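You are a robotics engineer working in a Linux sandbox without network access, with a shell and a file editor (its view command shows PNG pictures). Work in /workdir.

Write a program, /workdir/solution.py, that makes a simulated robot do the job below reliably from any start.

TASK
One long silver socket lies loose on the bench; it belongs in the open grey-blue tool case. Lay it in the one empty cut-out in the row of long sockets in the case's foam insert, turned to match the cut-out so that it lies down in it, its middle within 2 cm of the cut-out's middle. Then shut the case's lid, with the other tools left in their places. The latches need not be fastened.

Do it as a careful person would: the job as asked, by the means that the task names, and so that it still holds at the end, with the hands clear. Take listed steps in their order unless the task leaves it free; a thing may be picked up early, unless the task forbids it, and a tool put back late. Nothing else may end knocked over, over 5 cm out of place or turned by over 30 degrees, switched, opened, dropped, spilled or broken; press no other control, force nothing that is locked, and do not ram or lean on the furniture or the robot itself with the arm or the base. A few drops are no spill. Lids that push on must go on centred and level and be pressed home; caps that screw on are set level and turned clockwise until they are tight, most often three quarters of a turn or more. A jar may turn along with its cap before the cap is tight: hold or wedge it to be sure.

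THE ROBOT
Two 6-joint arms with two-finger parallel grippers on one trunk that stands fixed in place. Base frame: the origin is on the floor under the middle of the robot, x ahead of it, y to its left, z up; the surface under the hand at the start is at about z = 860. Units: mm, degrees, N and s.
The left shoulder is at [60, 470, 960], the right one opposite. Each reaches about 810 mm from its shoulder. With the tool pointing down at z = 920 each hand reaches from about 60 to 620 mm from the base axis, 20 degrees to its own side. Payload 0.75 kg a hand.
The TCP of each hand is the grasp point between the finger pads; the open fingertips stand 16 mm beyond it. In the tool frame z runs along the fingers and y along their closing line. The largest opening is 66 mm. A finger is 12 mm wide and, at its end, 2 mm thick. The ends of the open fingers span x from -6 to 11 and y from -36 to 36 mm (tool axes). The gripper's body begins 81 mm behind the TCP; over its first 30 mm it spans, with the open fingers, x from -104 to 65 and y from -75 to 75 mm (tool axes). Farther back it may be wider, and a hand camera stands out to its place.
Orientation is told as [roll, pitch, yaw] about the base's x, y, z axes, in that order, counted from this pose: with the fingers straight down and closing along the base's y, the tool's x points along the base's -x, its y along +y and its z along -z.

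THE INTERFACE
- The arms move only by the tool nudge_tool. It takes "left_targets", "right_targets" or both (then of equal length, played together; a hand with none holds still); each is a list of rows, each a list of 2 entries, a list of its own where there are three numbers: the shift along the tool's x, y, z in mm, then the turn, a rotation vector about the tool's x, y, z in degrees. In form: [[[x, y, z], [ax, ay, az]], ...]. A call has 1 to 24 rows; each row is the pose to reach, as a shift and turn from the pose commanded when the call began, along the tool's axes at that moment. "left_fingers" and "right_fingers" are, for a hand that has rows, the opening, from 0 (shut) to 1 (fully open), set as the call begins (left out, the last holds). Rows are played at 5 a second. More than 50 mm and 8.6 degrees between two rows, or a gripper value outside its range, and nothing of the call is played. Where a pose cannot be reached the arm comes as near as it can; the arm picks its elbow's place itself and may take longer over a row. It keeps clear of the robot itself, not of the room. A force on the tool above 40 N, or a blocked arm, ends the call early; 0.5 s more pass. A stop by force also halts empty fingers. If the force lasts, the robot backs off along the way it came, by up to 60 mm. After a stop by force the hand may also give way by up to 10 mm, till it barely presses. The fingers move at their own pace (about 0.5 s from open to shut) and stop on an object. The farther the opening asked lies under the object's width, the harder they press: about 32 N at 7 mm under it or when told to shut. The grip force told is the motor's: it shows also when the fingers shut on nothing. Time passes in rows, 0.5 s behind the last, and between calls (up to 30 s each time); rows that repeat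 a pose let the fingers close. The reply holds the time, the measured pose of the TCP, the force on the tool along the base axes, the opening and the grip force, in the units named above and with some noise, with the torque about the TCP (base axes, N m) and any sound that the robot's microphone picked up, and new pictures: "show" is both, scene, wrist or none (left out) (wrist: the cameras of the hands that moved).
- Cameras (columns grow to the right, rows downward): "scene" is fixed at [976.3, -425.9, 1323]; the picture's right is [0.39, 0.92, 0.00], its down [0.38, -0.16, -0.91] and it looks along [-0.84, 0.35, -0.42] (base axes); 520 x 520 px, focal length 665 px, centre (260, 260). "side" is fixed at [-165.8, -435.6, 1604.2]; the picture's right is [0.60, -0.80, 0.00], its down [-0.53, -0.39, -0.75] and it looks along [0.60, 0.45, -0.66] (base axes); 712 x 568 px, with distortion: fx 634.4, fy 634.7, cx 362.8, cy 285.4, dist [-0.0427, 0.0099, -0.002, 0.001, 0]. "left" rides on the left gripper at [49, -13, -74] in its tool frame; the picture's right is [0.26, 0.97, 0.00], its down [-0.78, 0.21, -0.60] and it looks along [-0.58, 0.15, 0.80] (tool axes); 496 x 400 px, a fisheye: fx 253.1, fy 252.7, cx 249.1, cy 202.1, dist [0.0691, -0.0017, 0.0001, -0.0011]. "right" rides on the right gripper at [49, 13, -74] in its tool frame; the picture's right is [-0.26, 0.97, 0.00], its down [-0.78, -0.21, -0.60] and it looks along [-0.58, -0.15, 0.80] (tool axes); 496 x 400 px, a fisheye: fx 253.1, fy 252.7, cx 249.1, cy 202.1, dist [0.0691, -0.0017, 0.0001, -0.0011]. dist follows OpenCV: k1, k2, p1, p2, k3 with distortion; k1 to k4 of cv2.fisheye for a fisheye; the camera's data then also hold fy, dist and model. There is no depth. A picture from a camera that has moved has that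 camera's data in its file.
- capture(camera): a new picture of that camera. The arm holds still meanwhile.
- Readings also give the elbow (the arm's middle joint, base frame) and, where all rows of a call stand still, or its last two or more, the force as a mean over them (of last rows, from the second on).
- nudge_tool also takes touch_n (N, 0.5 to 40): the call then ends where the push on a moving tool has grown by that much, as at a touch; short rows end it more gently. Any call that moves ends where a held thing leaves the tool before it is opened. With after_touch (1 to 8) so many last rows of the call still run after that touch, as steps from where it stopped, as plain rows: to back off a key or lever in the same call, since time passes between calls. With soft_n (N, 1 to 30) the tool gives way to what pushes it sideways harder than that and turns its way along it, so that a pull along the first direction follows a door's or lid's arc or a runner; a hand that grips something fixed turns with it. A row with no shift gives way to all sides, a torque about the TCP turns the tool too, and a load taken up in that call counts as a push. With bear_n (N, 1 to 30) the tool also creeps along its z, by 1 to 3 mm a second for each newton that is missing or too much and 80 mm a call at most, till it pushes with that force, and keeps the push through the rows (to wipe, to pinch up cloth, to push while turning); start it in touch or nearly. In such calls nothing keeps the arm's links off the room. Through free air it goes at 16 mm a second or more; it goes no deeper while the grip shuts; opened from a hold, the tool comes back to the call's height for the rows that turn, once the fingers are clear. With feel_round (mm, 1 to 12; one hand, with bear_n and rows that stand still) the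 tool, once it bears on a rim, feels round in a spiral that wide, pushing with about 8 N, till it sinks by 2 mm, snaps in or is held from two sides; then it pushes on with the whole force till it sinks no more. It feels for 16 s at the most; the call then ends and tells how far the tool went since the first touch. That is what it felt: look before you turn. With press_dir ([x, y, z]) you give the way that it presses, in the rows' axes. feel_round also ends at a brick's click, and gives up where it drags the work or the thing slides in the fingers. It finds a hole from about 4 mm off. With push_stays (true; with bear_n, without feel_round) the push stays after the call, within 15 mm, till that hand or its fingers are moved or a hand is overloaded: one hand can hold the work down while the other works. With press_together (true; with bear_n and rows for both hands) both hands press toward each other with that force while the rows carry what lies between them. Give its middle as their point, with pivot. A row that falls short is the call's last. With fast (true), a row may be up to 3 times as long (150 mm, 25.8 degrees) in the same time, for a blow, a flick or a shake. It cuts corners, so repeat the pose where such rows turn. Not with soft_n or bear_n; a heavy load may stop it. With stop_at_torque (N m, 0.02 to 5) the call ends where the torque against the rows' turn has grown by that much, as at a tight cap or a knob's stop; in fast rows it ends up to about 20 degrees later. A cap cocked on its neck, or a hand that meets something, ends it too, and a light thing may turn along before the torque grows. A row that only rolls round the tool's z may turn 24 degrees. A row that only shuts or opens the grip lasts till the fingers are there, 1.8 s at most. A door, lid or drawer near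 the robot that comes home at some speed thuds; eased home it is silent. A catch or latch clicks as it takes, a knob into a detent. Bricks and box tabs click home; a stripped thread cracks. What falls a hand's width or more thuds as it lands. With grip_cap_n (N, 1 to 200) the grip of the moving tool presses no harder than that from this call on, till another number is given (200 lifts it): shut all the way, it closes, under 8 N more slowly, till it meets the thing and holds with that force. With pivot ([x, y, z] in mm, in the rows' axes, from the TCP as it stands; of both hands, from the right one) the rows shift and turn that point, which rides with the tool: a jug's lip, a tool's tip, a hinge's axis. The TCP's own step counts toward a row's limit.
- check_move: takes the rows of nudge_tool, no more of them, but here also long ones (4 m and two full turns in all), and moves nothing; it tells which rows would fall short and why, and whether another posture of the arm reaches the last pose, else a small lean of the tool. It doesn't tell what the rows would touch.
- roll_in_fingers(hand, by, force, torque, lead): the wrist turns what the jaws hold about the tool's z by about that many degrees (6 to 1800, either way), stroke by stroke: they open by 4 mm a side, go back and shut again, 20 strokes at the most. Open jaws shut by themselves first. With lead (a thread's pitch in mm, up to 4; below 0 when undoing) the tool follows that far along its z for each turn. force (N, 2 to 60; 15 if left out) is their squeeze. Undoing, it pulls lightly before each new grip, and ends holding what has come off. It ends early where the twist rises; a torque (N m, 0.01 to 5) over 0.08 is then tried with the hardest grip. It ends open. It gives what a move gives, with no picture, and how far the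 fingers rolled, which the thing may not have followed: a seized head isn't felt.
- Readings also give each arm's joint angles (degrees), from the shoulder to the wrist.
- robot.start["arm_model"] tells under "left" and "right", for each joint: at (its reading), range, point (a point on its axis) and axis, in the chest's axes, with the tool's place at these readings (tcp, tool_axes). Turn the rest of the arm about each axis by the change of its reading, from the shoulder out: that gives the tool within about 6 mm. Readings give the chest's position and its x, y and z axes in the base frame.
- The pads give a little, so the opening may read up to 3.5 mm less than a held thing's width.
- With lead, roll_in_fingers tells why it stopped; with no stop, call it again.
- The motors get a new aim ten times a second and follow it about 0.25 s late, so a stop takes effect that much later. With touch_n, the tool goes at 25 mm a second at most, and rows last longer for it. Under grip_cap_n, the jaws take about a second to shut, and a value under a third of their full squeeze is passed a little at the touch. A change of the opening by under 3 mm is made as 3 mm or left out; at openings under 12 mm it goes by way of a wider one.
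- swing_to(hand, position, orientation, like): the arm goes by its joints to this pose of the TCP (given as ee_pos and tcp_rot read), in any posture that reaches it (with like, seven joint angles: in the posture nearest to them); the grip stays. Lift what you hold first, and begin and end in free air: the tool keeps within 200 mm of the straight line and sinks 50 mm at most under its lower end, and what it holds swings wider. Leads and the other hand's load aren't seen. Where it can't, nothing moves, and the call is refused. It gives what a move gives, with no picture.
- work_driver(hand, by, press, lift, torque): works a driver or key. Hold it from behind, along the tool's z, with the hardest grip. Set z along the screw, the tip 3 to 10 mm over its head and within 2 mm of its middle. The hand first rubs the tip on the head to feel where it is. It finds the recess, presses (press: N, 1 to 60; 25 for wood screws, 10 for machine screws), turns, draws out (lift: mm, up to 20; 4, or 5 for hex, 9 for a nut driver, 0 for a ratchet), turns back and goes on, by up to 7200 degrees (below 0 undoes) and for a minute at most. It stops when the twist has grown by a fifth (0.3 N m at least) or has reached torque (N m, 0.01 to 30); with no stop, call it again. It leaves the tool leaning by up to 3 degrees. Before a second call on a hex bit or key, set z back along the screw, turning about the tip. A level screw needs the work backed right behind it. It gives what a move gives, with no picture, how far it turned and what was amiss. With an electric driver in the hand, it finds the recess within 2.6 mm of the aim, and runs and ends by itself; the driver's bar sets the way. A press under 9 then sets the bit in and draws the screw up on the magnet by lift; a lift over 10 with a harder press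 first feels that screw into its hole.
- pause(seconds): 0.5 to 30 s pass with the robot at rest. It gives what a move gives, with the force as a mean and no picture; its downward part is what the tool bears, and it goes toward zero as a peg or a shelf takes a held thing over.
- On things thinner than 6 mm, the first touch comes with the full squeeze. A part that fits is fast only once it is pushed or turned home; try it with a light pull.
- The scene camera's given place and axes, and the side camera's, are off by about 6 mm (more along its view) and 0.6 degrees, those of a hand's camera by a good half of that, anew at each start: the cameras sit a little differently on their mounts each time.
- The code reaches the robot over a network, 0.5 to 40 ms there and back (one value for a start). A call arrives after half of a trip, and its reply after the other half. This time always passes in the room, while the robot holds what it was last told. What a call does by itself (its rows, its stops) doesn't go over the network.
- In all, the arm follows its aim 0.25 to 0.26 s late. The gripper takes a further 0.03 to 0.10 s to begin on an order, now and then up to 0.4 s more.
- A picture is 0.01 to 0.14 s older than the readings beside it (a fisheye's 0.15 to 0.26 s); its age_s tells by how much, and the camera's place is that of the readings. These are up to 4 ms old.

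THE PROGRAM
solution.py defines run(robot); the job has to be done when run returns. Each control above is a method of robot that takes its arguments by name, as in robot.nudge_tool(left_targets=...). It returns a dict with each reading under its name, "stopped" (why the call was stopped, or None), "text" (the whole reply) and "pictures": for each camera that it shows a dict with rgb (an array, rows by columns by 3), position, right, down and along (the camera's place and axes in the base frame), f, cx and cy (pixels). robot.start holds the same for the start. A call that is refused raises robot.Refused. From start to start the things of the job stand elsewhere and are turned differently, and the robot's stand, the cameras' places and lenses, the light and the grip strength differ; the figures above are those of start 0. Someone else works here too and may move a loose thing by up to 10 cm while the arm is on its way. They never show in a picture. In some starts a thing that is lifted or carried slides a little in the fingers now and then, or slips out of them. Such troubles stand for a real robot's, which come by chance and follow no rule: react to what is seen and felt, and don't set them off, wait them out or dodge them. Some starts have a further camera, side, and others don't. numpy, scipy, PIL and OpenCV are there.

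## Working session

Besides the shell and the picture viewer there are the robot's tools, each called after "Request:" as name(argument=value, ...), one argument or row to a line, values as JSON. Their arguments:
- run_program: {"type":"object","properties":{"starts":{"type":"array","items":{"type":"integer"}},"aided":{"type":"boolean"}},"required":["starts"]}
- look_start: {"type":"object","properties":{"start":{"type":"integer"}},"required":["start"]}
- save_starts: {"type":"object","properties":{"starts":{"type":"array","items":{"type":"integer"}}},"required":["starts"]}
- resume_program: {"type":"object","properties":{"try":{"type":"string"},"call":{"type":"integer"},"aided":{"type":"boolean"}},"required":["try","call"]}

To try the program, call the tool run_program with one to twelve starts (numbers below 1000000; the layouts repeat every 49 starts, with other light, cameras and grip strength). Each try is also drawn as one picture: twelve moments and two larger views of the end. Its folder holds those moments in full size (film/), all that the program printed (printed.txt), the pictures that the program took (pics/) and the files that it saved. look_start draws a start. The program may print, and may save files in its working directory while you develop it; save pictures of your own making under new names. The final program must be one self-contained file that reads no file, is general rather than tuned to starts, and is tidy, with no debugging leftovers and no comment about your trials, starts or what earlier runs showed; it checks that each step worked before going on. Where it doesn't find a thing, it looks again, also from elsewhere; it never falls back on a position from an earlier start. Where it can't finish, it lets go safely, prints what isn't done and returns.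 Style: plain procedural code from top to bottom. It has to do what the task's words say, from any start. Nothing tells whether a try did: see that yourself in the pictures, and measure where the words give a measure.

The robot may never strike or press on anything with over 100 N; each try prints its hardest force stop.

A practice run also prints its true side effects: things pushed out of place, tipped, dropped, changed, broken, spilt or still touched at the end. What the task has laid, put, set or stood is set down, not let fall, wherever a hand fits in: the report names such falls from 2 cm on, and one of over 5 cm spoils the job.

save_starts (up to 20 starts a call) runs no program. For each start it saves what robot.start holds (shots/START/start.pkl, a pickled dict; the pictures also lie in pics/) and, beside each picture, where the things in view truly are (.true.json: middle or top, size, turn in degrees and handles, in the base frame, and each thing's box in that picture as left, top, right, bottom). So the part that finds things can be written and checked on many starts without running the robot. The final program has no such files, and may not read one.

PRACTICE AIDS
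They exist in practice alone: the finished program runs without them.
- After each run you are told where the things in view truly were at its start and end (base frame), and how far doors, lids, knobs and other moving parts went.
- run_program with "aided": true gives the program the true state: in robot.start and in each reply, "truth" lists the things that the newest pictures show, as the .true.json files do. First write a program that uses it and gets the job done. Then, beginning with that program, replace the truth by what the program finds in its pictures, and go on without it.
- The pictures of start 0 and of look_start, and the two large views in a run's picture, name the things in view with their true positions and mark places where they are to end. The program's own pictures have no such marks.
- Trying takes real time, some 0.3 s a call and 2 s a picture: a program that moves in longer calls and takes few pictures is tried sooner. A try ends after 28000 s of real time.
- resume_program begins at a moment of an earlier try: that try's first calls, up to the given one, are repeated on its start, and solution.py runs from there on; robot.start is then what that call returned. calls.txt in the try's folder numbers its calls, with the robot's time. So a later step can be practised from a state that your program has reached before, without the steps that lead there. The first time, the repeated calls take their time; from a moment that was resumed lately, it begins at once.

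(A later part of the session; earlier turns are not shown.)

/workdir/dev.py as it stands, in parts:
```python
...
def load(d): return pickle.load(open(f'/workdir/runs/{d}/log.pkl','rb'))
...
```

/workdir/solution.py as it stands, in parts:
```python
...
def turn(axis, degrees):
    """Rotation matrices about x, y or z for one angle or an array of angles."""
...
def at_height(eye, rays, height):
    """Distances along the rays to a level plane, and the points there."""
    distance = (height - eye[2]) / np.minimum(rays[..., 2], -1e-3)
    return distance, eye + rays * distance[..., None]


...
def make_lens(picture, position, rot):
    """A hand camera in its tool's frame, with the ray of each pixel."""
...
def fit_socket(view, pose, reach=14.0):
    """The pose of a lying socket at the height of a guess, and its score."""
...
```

View /workdir/v/a.png

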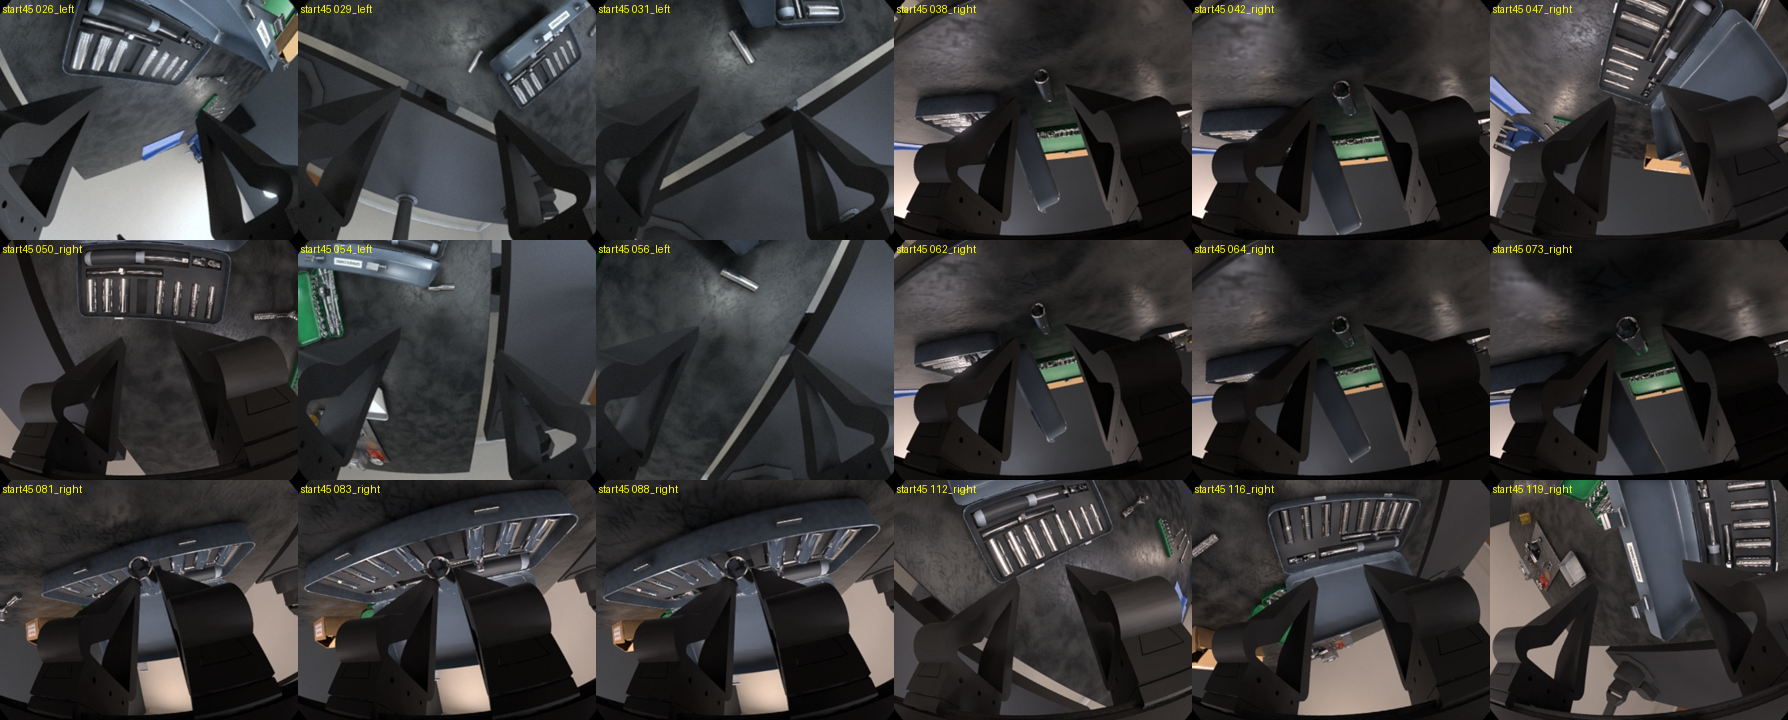

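```bash
cd /workdir && grep -h "^\[[0-9]*\] PLAN" runs/0{17,18,19,20,21,22,23,24}_*/full.txt | awk '{ for(i=1;i<=NF;i++) if($i ~ /^-?[0-9]+,-?[0-9]+,-?[0-9]+$/){split($i,a,","); print $5, a[2]; break} }' | sort -k1,1 -k2,2n | uniq -c | tr '\n' ';'; echo; cat > t32.py <<'EOF'
import sys,json,numpy as np
sys.dont_write_bytecode=True
from PIL import Image
import solution as S
np.set_printoptions(precision=2,suppress=True)
for n,px in (('038',(245,140)),('042',(251,160)),('062',(238,128)),('064',(250,152)),('073',(236,158))):
    j=json.load(open(f'runs/027_start45/pics/{n}_right.json')); rgb=np.array(Image.open(f'runs/027_start45/pics/{n}_right.png').convert('RGB'))
    j=dict(j,rgb=rgb)
    v=S.make_lens(j,np.zeros(3),np.eye(3)); v['grey']=np.log(rgb.mean(-1).astype(np.float32)+6)
    ray=v['axes']@v['rays'][px[1],px[0]]
    out=[]
    for dz in (-8,-4,0,4,8):
        p=S.at_height(v['eye'],ray,867+dz)[1]
        pose,score=S.fit_socket(v,(p,S.turn('z',0)))
        out.append(round(float(score),2))
    print(n,'eye',v['eye'],'view slope',round(-ray[2],2),'scores',out,pose[0])
EOF
python t32.py
```

```text
      6 False -35;      2 False -30;     22 False -25;      8 False -20;      4 False -15;      3 False -10;      2 False -5;     32 False 0;      1 False 10;      3 False 15;      6 False 20;      1 False 30;      1 False 45;      2 True -40;      5 True -20;      9 True 45;
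038 eye [204.4  59.8 933. ] view slope 0.47 scores [0.36, 0.48, 0.53, 0.43, 0.29] [318.96  49.95 875.  ]
042 eye [221.9  56.4 911.5] view slope 0.4 scores [0.4, 0.31, 0.38, 0.35, 0.2] [310.24  49.89 875.  ]
062 eye [202.5  56.7 930.1] view slope 0.44 scores [0.38, 0.32, 0.37, 0.43, 0.36] [323.75  48.6  875.  ]
064 eye [214.   54.5 910.5] view slope 0.35 scores [0.47, 0.36, 0.35, 0.37, 0.28] [321.67  45.12 875.  ]
073 eye [243.3  57.2 897.6] view slope 0.34 scores [0.45, 0.44, 0.36, 0.29, 0.11] [297.75  51.93 875.  ]
```

Request:
run_program(
  starts=[94,143,192,241,290],
)

```text
start 94: the program ran to its end; ended at 190 s after 102 calls; force stops 0; side effects: none; picture: runs/028_start94/film.png
truly, at the start (base frame, mm): 10 mm deep socket middle [335.0, 50.0, 867.0], turned -90.0 degrees; tool case lid middle [453.0, 0.0, 933.0], turned to 105.0 degrees (shut 0.0, open 105.0); tool case left latch middle [410.0, 20.0, 1006.0], turned to 80.0 degrees (shut 0.0, open 80.0); tool case right latch middle [500.0, -11.0, 1006.0], turned to 80.0 degrees (shut 0.0, open 80.0); spinner handle middle [411.0, -47.0, 877.0], turned -109.0 degrees; 13 mm deep socket middle [329.0, -79.0, 875.0], turned -19.0 degrees; 12 mm deep socket middle [354.0, -88.0, 874.0], turned -19.0 degrees; 11 mm deep socket middle [377.0, -96.0, 874.0], turned -19.0 degrees; tee handle head middle [387.0, -61.0, 875.0], slid to -0.0 (shut 0.0, open 47.0); sliding tee handle middle [387.0, -61.0, 872.0], turned -19.0 degrees; 9 mm deep socket middle [428.0, -113.0, 872.0], turned -20.0 degrees; 8 mm deep socket middle [453.0, -122.0, 872.0], turned -20.0 degrees; tool case middle [422.0, -90.0, 872.0], turned -19.0 degrees; 7 mm deep socket middle [478.0, -131.0, 872.0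], turned -19.0 degrees; 6 mm deep socket middle [503.0, -140.0, 872.0], turned -19.0 degrees; breaker bar middle [575.0, 46.0, 867.0], turned 89.0 degrees
truly, at the end (base frame, mm): 10 mm deep socket middle [405.0, -103.0, 873.0], turned -19.0 degrees; tool case foam top [425.0, -86.0, 874.0], turned -19.0 degrees; tool case lid middle [425.0, -86.0, 904.0], turned to -0.0 degrees (shut 0.0, open 105.0); parts tray middle [550.0, 335.0, 870.0], turned -94.0 degrees; tool case left latch middle [356.0, -137.0, 890.0], turned to 79.7 degrees (shut 0.0, open 80.0); tool case right latch middle [447.0, -169.0, 890.0], turned to 79.7 degrees (shut 0.0, open 80.0); 9 mm deep socket middle [429.0, -111.0, 872.0], turned -19.0 degrees; 11 mm deep socket middle [379.0, -93.0, 873.0], turned -19.0 degrees; 8 mm deep socket middle [454.0, -119.0, 872.0], turned -19.0 degrees; 12 mm deep socket middle [356.0, -85.0, 874.0], turned -19.0 degrees; 7 mm deep socket middle [480.0, -128.0, 872.0], turned -19.0 degrees; 13 mm deep socket middle [331.0, -76.0, 875.0], turned -19.0 degrees; 6 mm deep socket middle [505.0, -137.0, 872.0], turned -19.0 degrees; tool case middle [425.0, -88.0, 872.0], turned -19.0 degrees
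truly, parts that move: tool case lid turns from 0 (shut) to 105 (open) degrees: 105 at the start, -0 to 105 on the way, -0 at the end; tool case left latch turns from 0 (shut) to 80 (open) degrees: 80 at the start, 79.7 to 80 on the way, 79.7 at the end; tool case right latch turns from 0 (shut) to 80 (open) degrees: 80 at the start, 79.7 to 80 on the way, 79.7 at the end; tee handle head slides from 0 (shut) to 47 (open) mm: -0 at the start, -0 to -0 on the way, -0 at the end; universal joint cross turns from 0 (shut) to 40 (open) degrees: 0 at the start, 0 to 0 on the way, -0 at the end; breaker bar head turns from 0 (shut) to 90 (open) degrees: -0 at the start, -0 to -0 on the way, -0 at the end; universal joint tip turns from 0 (shut) to 40 (open) degrees: 0 at the start, 0 to 0 on the way, 0 at the end

start 143: the program ran to its end; ended at 182 s after 93 calls; force stops 0; side effects: none; picture: runs/028_start143/film.png
truly, at the start (base frame, mm): 10 mm deep socket middle [335.0, 50.0, 867.0], turned -90.0 degrees; tool case foam top [423.0, -88.0, 874.0], turned -19.0 degrees; tool case lid middle [453.0, 0.0, 933.0], turned to 105.0 degrees (shut 0.0, open 105.0); tool case left latch middle [410.0, 20.0, 1006.0], turned to 80.0 degrees (shut 0.0, open 80.0); tool case right latch middle [500.0, -11.0, 1006.0], turned to 80.0 degrees (shut 0.0, open 80.0); 13 mm deep socket middle [329.0, -79.0, 875.0], turned -19.0 degrees; 12 mm deep socket middle [354.0, -88.0, 874.0], turned -19.0 degrees; 11 mm deep socket middle [377.0, -96.0, 874.0], turned -19.0 degrees; spinner handle middle [411.0, -47.0, 877.0], turned -109.0 degrees; tee handle head middle [387.0, -61.0, 875.0], slid to -0.0 (shut 0.0, open 47.0); 9 mm deep socket middle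 [428.0, -113.0, 872.0], turned -20.0 degrees; sliding tee handle middle [387.0, -61.0, 872.0], turned -19.0 degrees; tool case middle [422.0, -90.0, 872.0], turned -19.0 degrees; 8 mm deep socket middle [453.0, -122.0, 872.0], turned -19.0 degrees; 7 mm deep socket middle [478.0, -131.0, 872.0], turned -19.0 degrees; 6 mm deep socket middle [503.0, -139.0, 872.0], turned -19.0 degrees
truly, at the end (base frame, mm): 10 mm deep socket middle [404.0, -107.0, 873.0], turned -19.0 degrees; tool case foam top [424.0, -90.0, 874.0], turned -19.0 degrees; tool case lid middle [424.0, -90.0, 904.0], turned to -0.0 degrees (shut 0.0, open 105.0); tool case left latch middle [355.0, -142.0, 890.0], turned to 79.7 degrees (shut 0.0, open 80.0); parts tray middle [550.0, 335.0, 870.0], turned -94.0 degrees; tool case right latch middle [446.0, -173.0, 890.0], turned to 79.7 degrees (shut 0.0, open 80.0); 11 mm deep socket middle [379.0, -99.0, 874.0], turned -18.0 degrees; 9 mm deep socket middle [429.0, -115.0, 872.0], turned -19.0 degrees; 8 mm deep socket middle [454.0, -124.0, 872.0], turned -19.0 degrees; 12 mm deep socket middle [354.0, -90.0, 874.0], turned -19.0 degrees; stop bracket middle [640.0, 477.0, 885.0], turned -90.0 degrees; 13 mm deep socket middle [329.0, -82.0, 875.0], turned -19.0 degrees; 7 mm deep socket middle [479.0, -132.0, 872.0], turned -18.0 degrees; 6 mm deep socket middle [504.0, -141.0, 872.0], turned -18.0 degrees; tool case middle [423.0, -92.0, 872.0], turned -19.0 degrees
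truly, parts that move: tool case lid turns from 0 (shut) to 105 (open) degrees: 105 at the start, -0 to 105 on the way, -0 at the end; tool case left latch turns from 0 (shut) to 80 (open) degrees: 80 at the start, 79.7 to 80 on the way, 79.7 at the end; tool case right latch turns from 0 (shut) to 80 (open) degrees: 80 at the start, 79.7 to 80 on the way, 79.7 at the end; tee handle head slides from 0 (shut) to 47 (open) mm: -0 at the start, -0 to -0 on the way, -0 at the end; torque tester spindle turns from 0 (shut) to 12 (open) degrees: 0 at the start, 0 to 0 on the way, 0 at the end; universal joint cross turns from 0 (shut) to 40 (open) degrees: 0 at the start, 0 to 0 on the way, -0 at the end; breaker bar head turns from 0 (shut) to 90 (open) degrees: -0 at the start, -0 to -0 on the way, -0 at the end; universal joint tip turns from 0 (shut) to 40 (open) degrees: 0 at the start, 0 to 0 on the way, 0 at the end

start 192: the program ran to its end; ended at 189 s after 92 calls; force stops 0; side effects: none; picture: runs/028_start192/film.png
truly, at the start (base frame, mm): 10 mm deep socket middle [335.0, 50.0, 867.0], turned -90.0 degrees; tool case foam top [423.0, -88.0, 874.0], turned -19.0 degrees; tool case lid middle [453.0, 0.0, 933.0], turned to 105.0 degrees (shut 0.0, open 105.0); tool case left latch middle [410.0, 20.0, 1006.0], turned to 80.0 degrees (shut 0.0, open 80.0); tool case right latch middle [500.0, -11.0, 1006.0], turned to 80.0 degrees (shut 0.0, open 80.0); 13 mm deep socket middle [329.0, -79.0, 875.0], turned -19.0 degrees; 12 mm deep socket middle [354.0, -88.0, 874.0], turned -19.0 degrees; 11 mm deep socket middle [377.0, -96.0, 874.0], turned -19.0 degrees; spinner handle middle [411.0, -47.0, 877.0], turned -109.0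 degrees; tee handle head middle [387.0, -61.0, 875.0], slid to -0.0 (shut 0.0, open 47.0); 9 mm deep socket middle [428.0, -113.0, 872.0], turned -20.0 degrees; sliding tee handle middle [387.0, -61.0, 872.0], turned -19.0 degrees; tool case middle [422.0, -90.0, 872.0], turned -19.0 degrees; 8 mm deep socket middle [453.0, -122.0, 872.0], turned -19.0 degrees; 7 mm deep socket middle [478.0, -131.0, 872.0], turned -19.0 degrees; 6 mm deep socket middle [503.0, -139.0, 872.0], turned -19.0 degrees
truly, at the end (base frame, mm): 10 mm deep socket middle [406.0, -99.0, 873.0], turned -20.0 degrees; tool case foam top [426.0, -82.0, 874.0], turned -20.0 degrees; tool case lid middle [426.0, -82.0, 904.0], turned to -0.0 degrees (shut 0.0, open 105.0); parts tray middle [550.0, 335.0, 870.0], turned -94.0 degrees; tool case left latch middle [356.0, -133.0, 890.0], turned to 79.7 degrees (shut 0.0, open 80.0); tool case right latch middle [446.0, -166.0, 890.0], turned to 79.7 degrees (shut 0.0, open 80.0); stop bracket middle [640.0, 477.0, 885.0], turned -90.0 degrees; 9 mm deep socket middle [430.0, -108.0, 872.0], turned -20.0 degrees; 8 mm deep socket middle [455.0, -117.0, 872.0], turned -20.0 degrees; 11 mm deep socket middle [379.0, -89.0, 874.0], turned -20.0 degrees; 12 mm deep socket middle [356.0, -81.0, 874.0], turned -20.0 degrees; 7 mm deep socket middle [480.0, -126.0, 872.0], turned -20.0 degrees; 13 mm deep socket middle [331.0, -72.0, 875.0], turned -20.0 degrees; 6 mm deep socket middle [505.0, -135.0, 872.0], turned -20.0 degrees; torque tester spindle middle [635.0, 617.0, 902.0], turned to 0.0 degrees (shut 0.0, open 12.0)
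truly, parts that move: tool case lid turns from 0 (shut) to 105 (open) degrees: 105 at the start, -0 to 105 on the way, -0 at the end; tool case left latch turns from 0 (shut) to 80 (open) degrees: 80 at the start, 79.7 to 80 on the way, 79.7 at the end; tool case right latch turns from 0 (shut) to 80 (open) degrees: 80 at the start, 79.7 to 80 on the way, 79.7 at the end; tee handle head slides from 0 (shut) to 47 (open) mm: -0 at the start, -0 to -0 on the way, -0 at the end; torque tester spindle turns from 0 (shut) to 12 (open) degrees: 0 at the start, 0 to 0 on the way, 0 at the end; universal joint cross turns from 0 (shut) to 40 (open) degrees: 0 at the start, 0 to 0 on the way, -0 at the end; breaker bar head turns from 0 (shut) to 90 (open) degrees: -0 at the start, -0 to -0 on the way, -0 at the end; universal joint tip turns from 0 (shut) to 40 (open) degrees: -0 at the start, -0 to -0 on the way, -0 at the end

start 241: the program ran to its end; ended at 193 s after 100 calls; force stops 0; side effects: none; picture: runs/028_start241/film.png
truly, at the start (base frame, mm): 10 mm deep socket middle [335.0, 50.0, 867.0], turned -90.0 degrees; tool case foam top [423.0, -88.0, 874.0], turned -19.0 degrees; tool case lid middle [453.0, 0.0, 933.0], turned to 105.0 degrees (shut 0.0, open 105.0); tool case left latch middle [410.0, 20.0, 1006.0], turned to 80.0 degrees (shut 0.0, open 80.0); 13 mm deep socket middle [329.0, -79.0, 875.0], turned -19.0 degrees; 12 mm deep socket middle [354.0, -88.0, 874.0], turned -19.0 degrees; 11 mm deep socket middle [377.0, -96.0, 874.0], turned -19.0 degrees; tool case right latch middle [500.0, -11.0, 1006.0], turned to 80.0 degrees (shut 0.0, open 80.0); tee handle head middle [387.0, -61.0, 875.0], slid to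 -0.0 (shut 0.0, open 47.0); 9 mm deep socket middle [428.0, -113.0, 872.0], turned -20.0 degrees; sliding tee handle middle [387.0, -61.0, 872.0], turned -19.0 degrees; spinner handle middle [411.0, -47.0, 877.0], turned -109.0 degrees; tool case middle [422.0, -90.0, 872.0], turned -19.0 degrees; 8 mm deep socket middle [453.0, -122.0, 872.0], turned -19.0 degrees; 7 mm deep socket middle [478.0, -131.0, 872.0], turned -19.0 degrees; 6 mm deep socket middle [503.0, -139.0, 872.0], turned -19.0 degrees
truly, at the end (base frame, mm): 10 mm deep socket middle [404.0, -101.0, 873.0], turned -20.0 degrees; tool case foam top [425.0, -84.0, 874.0], turned -19.0 degrees; tool case lid middle [425.0, -84.0, 904.0], turned to -0.0 degrees (shut 0.0, open 105.0); parts tray middle [550.0, 335.0, 870.0], turned -94.0 degrees; tool case left latch middle [356.0, -135.0, 890.0], turned to 79.6 degrees (shut 0.0, open 80.0); tool case right latch middle [447.0, -167.0, 890.0], turned to 79.6 degrees (shut 0.0, open 80.0); 9 mm deep socket middle [430.0, -109.0, 872.0], turned -20.0 degrees; 11 mm deep socket middle [379.0, -92.0, 874.0], turned -19.0 degrees; 8 mm deep socket middle [455.0, -118.0, 872.0], turned -20.0 degrees; 12 mm deep socket middle [356.0, -83.0, 874.0], turned -20.0 degrees; 7 mm deep socket middle [480.0, -127.0, 872.0], turned -19.0 degrees; 13 mm deep socket middle [331.0, -75.0, 875.0], turned -19.0 degrees; 6 mm deep socket middle [505.0, -136.0, 872.0], turned -19.0 degrees; tool case middle [425.0, -86.0, 872.0], turned -19.0 degrees
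truly, parts that move: tool case lid turns from 0 (shut) to 105 (open) degrees: 105 at the start, -0 to 105 on the way, -0 at the end; tool case left latch turns from 0 (shut) to 80 (open) degrees: 80 at the start, 79.6 to 80 on the way, 79.6 at the end; tool case right latch turns from 0 (shut) to 80 (open) degrees: 80 at the start, 79.6 to 80 on the way, 79.6 at the end; tee handle head slides from 0 (shut) to 47 (open) mm: -0 at the start, -0 to -0 on the way, -0 at the end; torque tester spindle turns from 0 (shut) to 12 (open) degrees: 0 at the start, 0 to 0 on the way, 0 at the end; universal joint cross turns from 0 (shut) to 40 (open) degrees: 0 at the start, 0 to 0 on the way, -0 at the end; breaker bar head turns from 0 (shut) to 90 (open) degrees: -0 at the start, -0 to -0 on the way, -0 at the end; universal joint tip turns from 0 (shut) to 40 (open) degrees: 0 at the start, 0 to 0 on the way, 0 at the end

start 290: the program ran to its end; ended at 185 s after 95 calls; force stops 0; side effects: none; picture: runs/028_start290/film.png
truly, at the start (base frame, mm): 10 mm deep socket middle [335.0, 50.0, 867.0], turned -90.0 degrees; tool case foam top [423.0, -88.0, 874.0], turned -19.0 degrees; tool case lid middle [453.0, 0.0, 933.0], turned to 105.0 degrees (shut 0.0, open 105.0); tool case left latch middle [410.0, 20.0, 1006.0], turned to 80.0 degrees (shut 0.0, open 80.0); 13 mm deep socket middle [329.0, -79.0, 875.0], turned -19.0 degrees; 12 mm deep socket middle [354.0, -88.0, 874.0], turned -19.0 degrees; 11 mm deep socket middle [377.0, -96.0, 874.0], turned -19.0 degrees; tool case right latch middle [500.0, -11.0, 1006.0], turned to 80.0 degrees (shut 0.0, open 80.0); tee handle head middle [387.0, -61.0, 875.0], slid to -0.0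 (shut 0.0, open 47.0); 9 mm deep socket middle [428.0, -113.0, 872.0], turned -20.0 degrees; sliding tee handle middle [387.0, -61.0, 872.0], turned -19.0 degrees; spinner handle middle [411.0, -47.0, 877.0], turned -109.0 degrees; 8 mm deep socket middle [453.0, -122.0, 872.0], turned -20.0 degrees; tool case middle [422.0, -90.0, 872.0], turned -19.0 degrees; 7 mm deep socket middle [478.0, -131.0, 872.0], turned -19.0 degrees; 6 mm deep socket middle [503.0, -140.0, 872.0], turned -19.0 degrees
truly, at the end (base frame, mm): 10 mm deep socket middle [403.0, -101.0, 873.0], turned -20.0 degrees; tool case foam top [423.0, -85.0, 874.0], turned -20.0 degrees; tool case lid middle [423.0, -85.0, 904.0], turned to -0.0 degrees (shut 0.0, open 105.0); parts tray middle [550.0, 335.0, 870.0], turned -94.0 degrees; tool case left latch middle [354.0, -136.0, 890.0], turned to 79.6 degrees (shut 0.0, open 80.0); tool case right latch middle [445.0, -168.0, 890.0], turned to 79.6 degrees (shut 0.0, open 80.0); 9 mm deep socket middle [427.0, -110.0, 872.0], turned -20.0 degrees; 11 mm deep socket middle [377.0, -92.0, 873.0], turned -19.0 degrees; 8 mm deep socket middle [452.0, -119.0, 872.0], turned -20.0 degrees; 12 mm deep socket middle [354.0, -84.0, 874.0], turned -20.0 degrees; 7 mm deep socket middle [479.0, -128.0, 872.0], turned -19.0 degrees; 13 mm deep socket middle [329.0, -75.0, 875.0], turned -20.0 degrees; 6 mm deep socket middle [502.0, -136.0, 872.0], turned -20.0 degrees; tool case middle [423.0, -86.0, 872.0], turned -20.0 degrees
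truly, parts that move: tool case lid turns from 0 (shut) to 105 (open) degrees: 105 at the start, -0 to 105 on the way, -0 at the end; tool case left latch turns from 0 (shut) to 80 (open) degrees: 80 at the start, 79.6 to 80 on the way, 79.6 at the end; tool case right latch turns from 0 (shut) to 80 (open) degrees: 80 at the start, 79.6 to 80 on the way, 79.6 at the end; tee handle head slides from 0 (shut) to 47 (open) mm: -0 at the start, -0 to -0 on the way, -0 at the end; torque tester spindle turns from 0 (shut) to 12 (open) degrees: 0 at the start, 0 to 0 on the way, 0 at the end; universal joint cross turns from 0 (shut) to 40 (open) degrees: 0 at the start, 0 to 0 on the way, -0 at the end; breaker bar head turns from 0 (shut) to 90 (open) degrees: -0 at the start, -0 to -0 on the way, -0 at the end; universal joint tip turns from 0 (shut) to 40 (open) degrees: 0 at the start, 0 to 0 on the way, 0 at the end
```

```bash
cd /workdir && cmp solution.py old/final_v1.py && echo unchanged; cat runs/028_start*/printed.txt | head -3; for d in runs/028_start*; do echo -n "$d: "; ls $d/pics/*.png | grep -v 000_ | sed 's/.*\///; s/.png//; s/_left/L/; s/_right/R/; s/^0*//' | tr '\n' ' '; echo; done; grep -n "#" solution.py | grep -v -- "-----"; grep -n "^import\|^from\|print(" solution.py
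```

```text
unchanged
runs/028_start143: 5R 7R 11R 14R 20L 22L 26L 29L 31L 38R 40R 45R 52R 54R 57R 86R 90R 94R 99R 
runs/028_start192: 5R 7R 11R 14R 20L 22L 26L 29L 31L 39R 46R 53R 63R 66R 68R 86R 89R 94R 99R 
runs/028_start241: 5R 7R 11R 14R 20L 22L 26L 29L 31L 38R 40R 50R 58R 62R 70R 93R 97R 101R 106R 
runs/028_start290: 5R 7R 11R 14R 20L 22L 26L 29L 31L 38R 42R 48R 56R 58R 62R 87R 91R 95R 100R 
runs/028_start94: 5R 7R 11R 14R 20L 22L 26L 29L 31L 38R 41R 47R 55R 57R 65R 95R 99R 103R 108R 
21:# The arms.
29:# The socket and the case.
1069:        seen = seen[0], socket[1]  # So flat a view does not tell how the socket is turned.
1079:    # Of leaning fingertips only the low corners reach down to the socket's ends.
1084:        # Once the fingers are down at the socket's ends they hide them, so the last sighting has to do.
1185:        # A touch higher or lower than expected shows by how much the depth was misjudged along the line of sight.
11:import itertools
13:import cv2
14:import numpy as np
15:from scipy.spatial.transform import Rotation
1371:        print("Not done: %s (%s)." % (undone, reason))
1375:        print("Not done: the hands are not parked (%s)." % reason)
```

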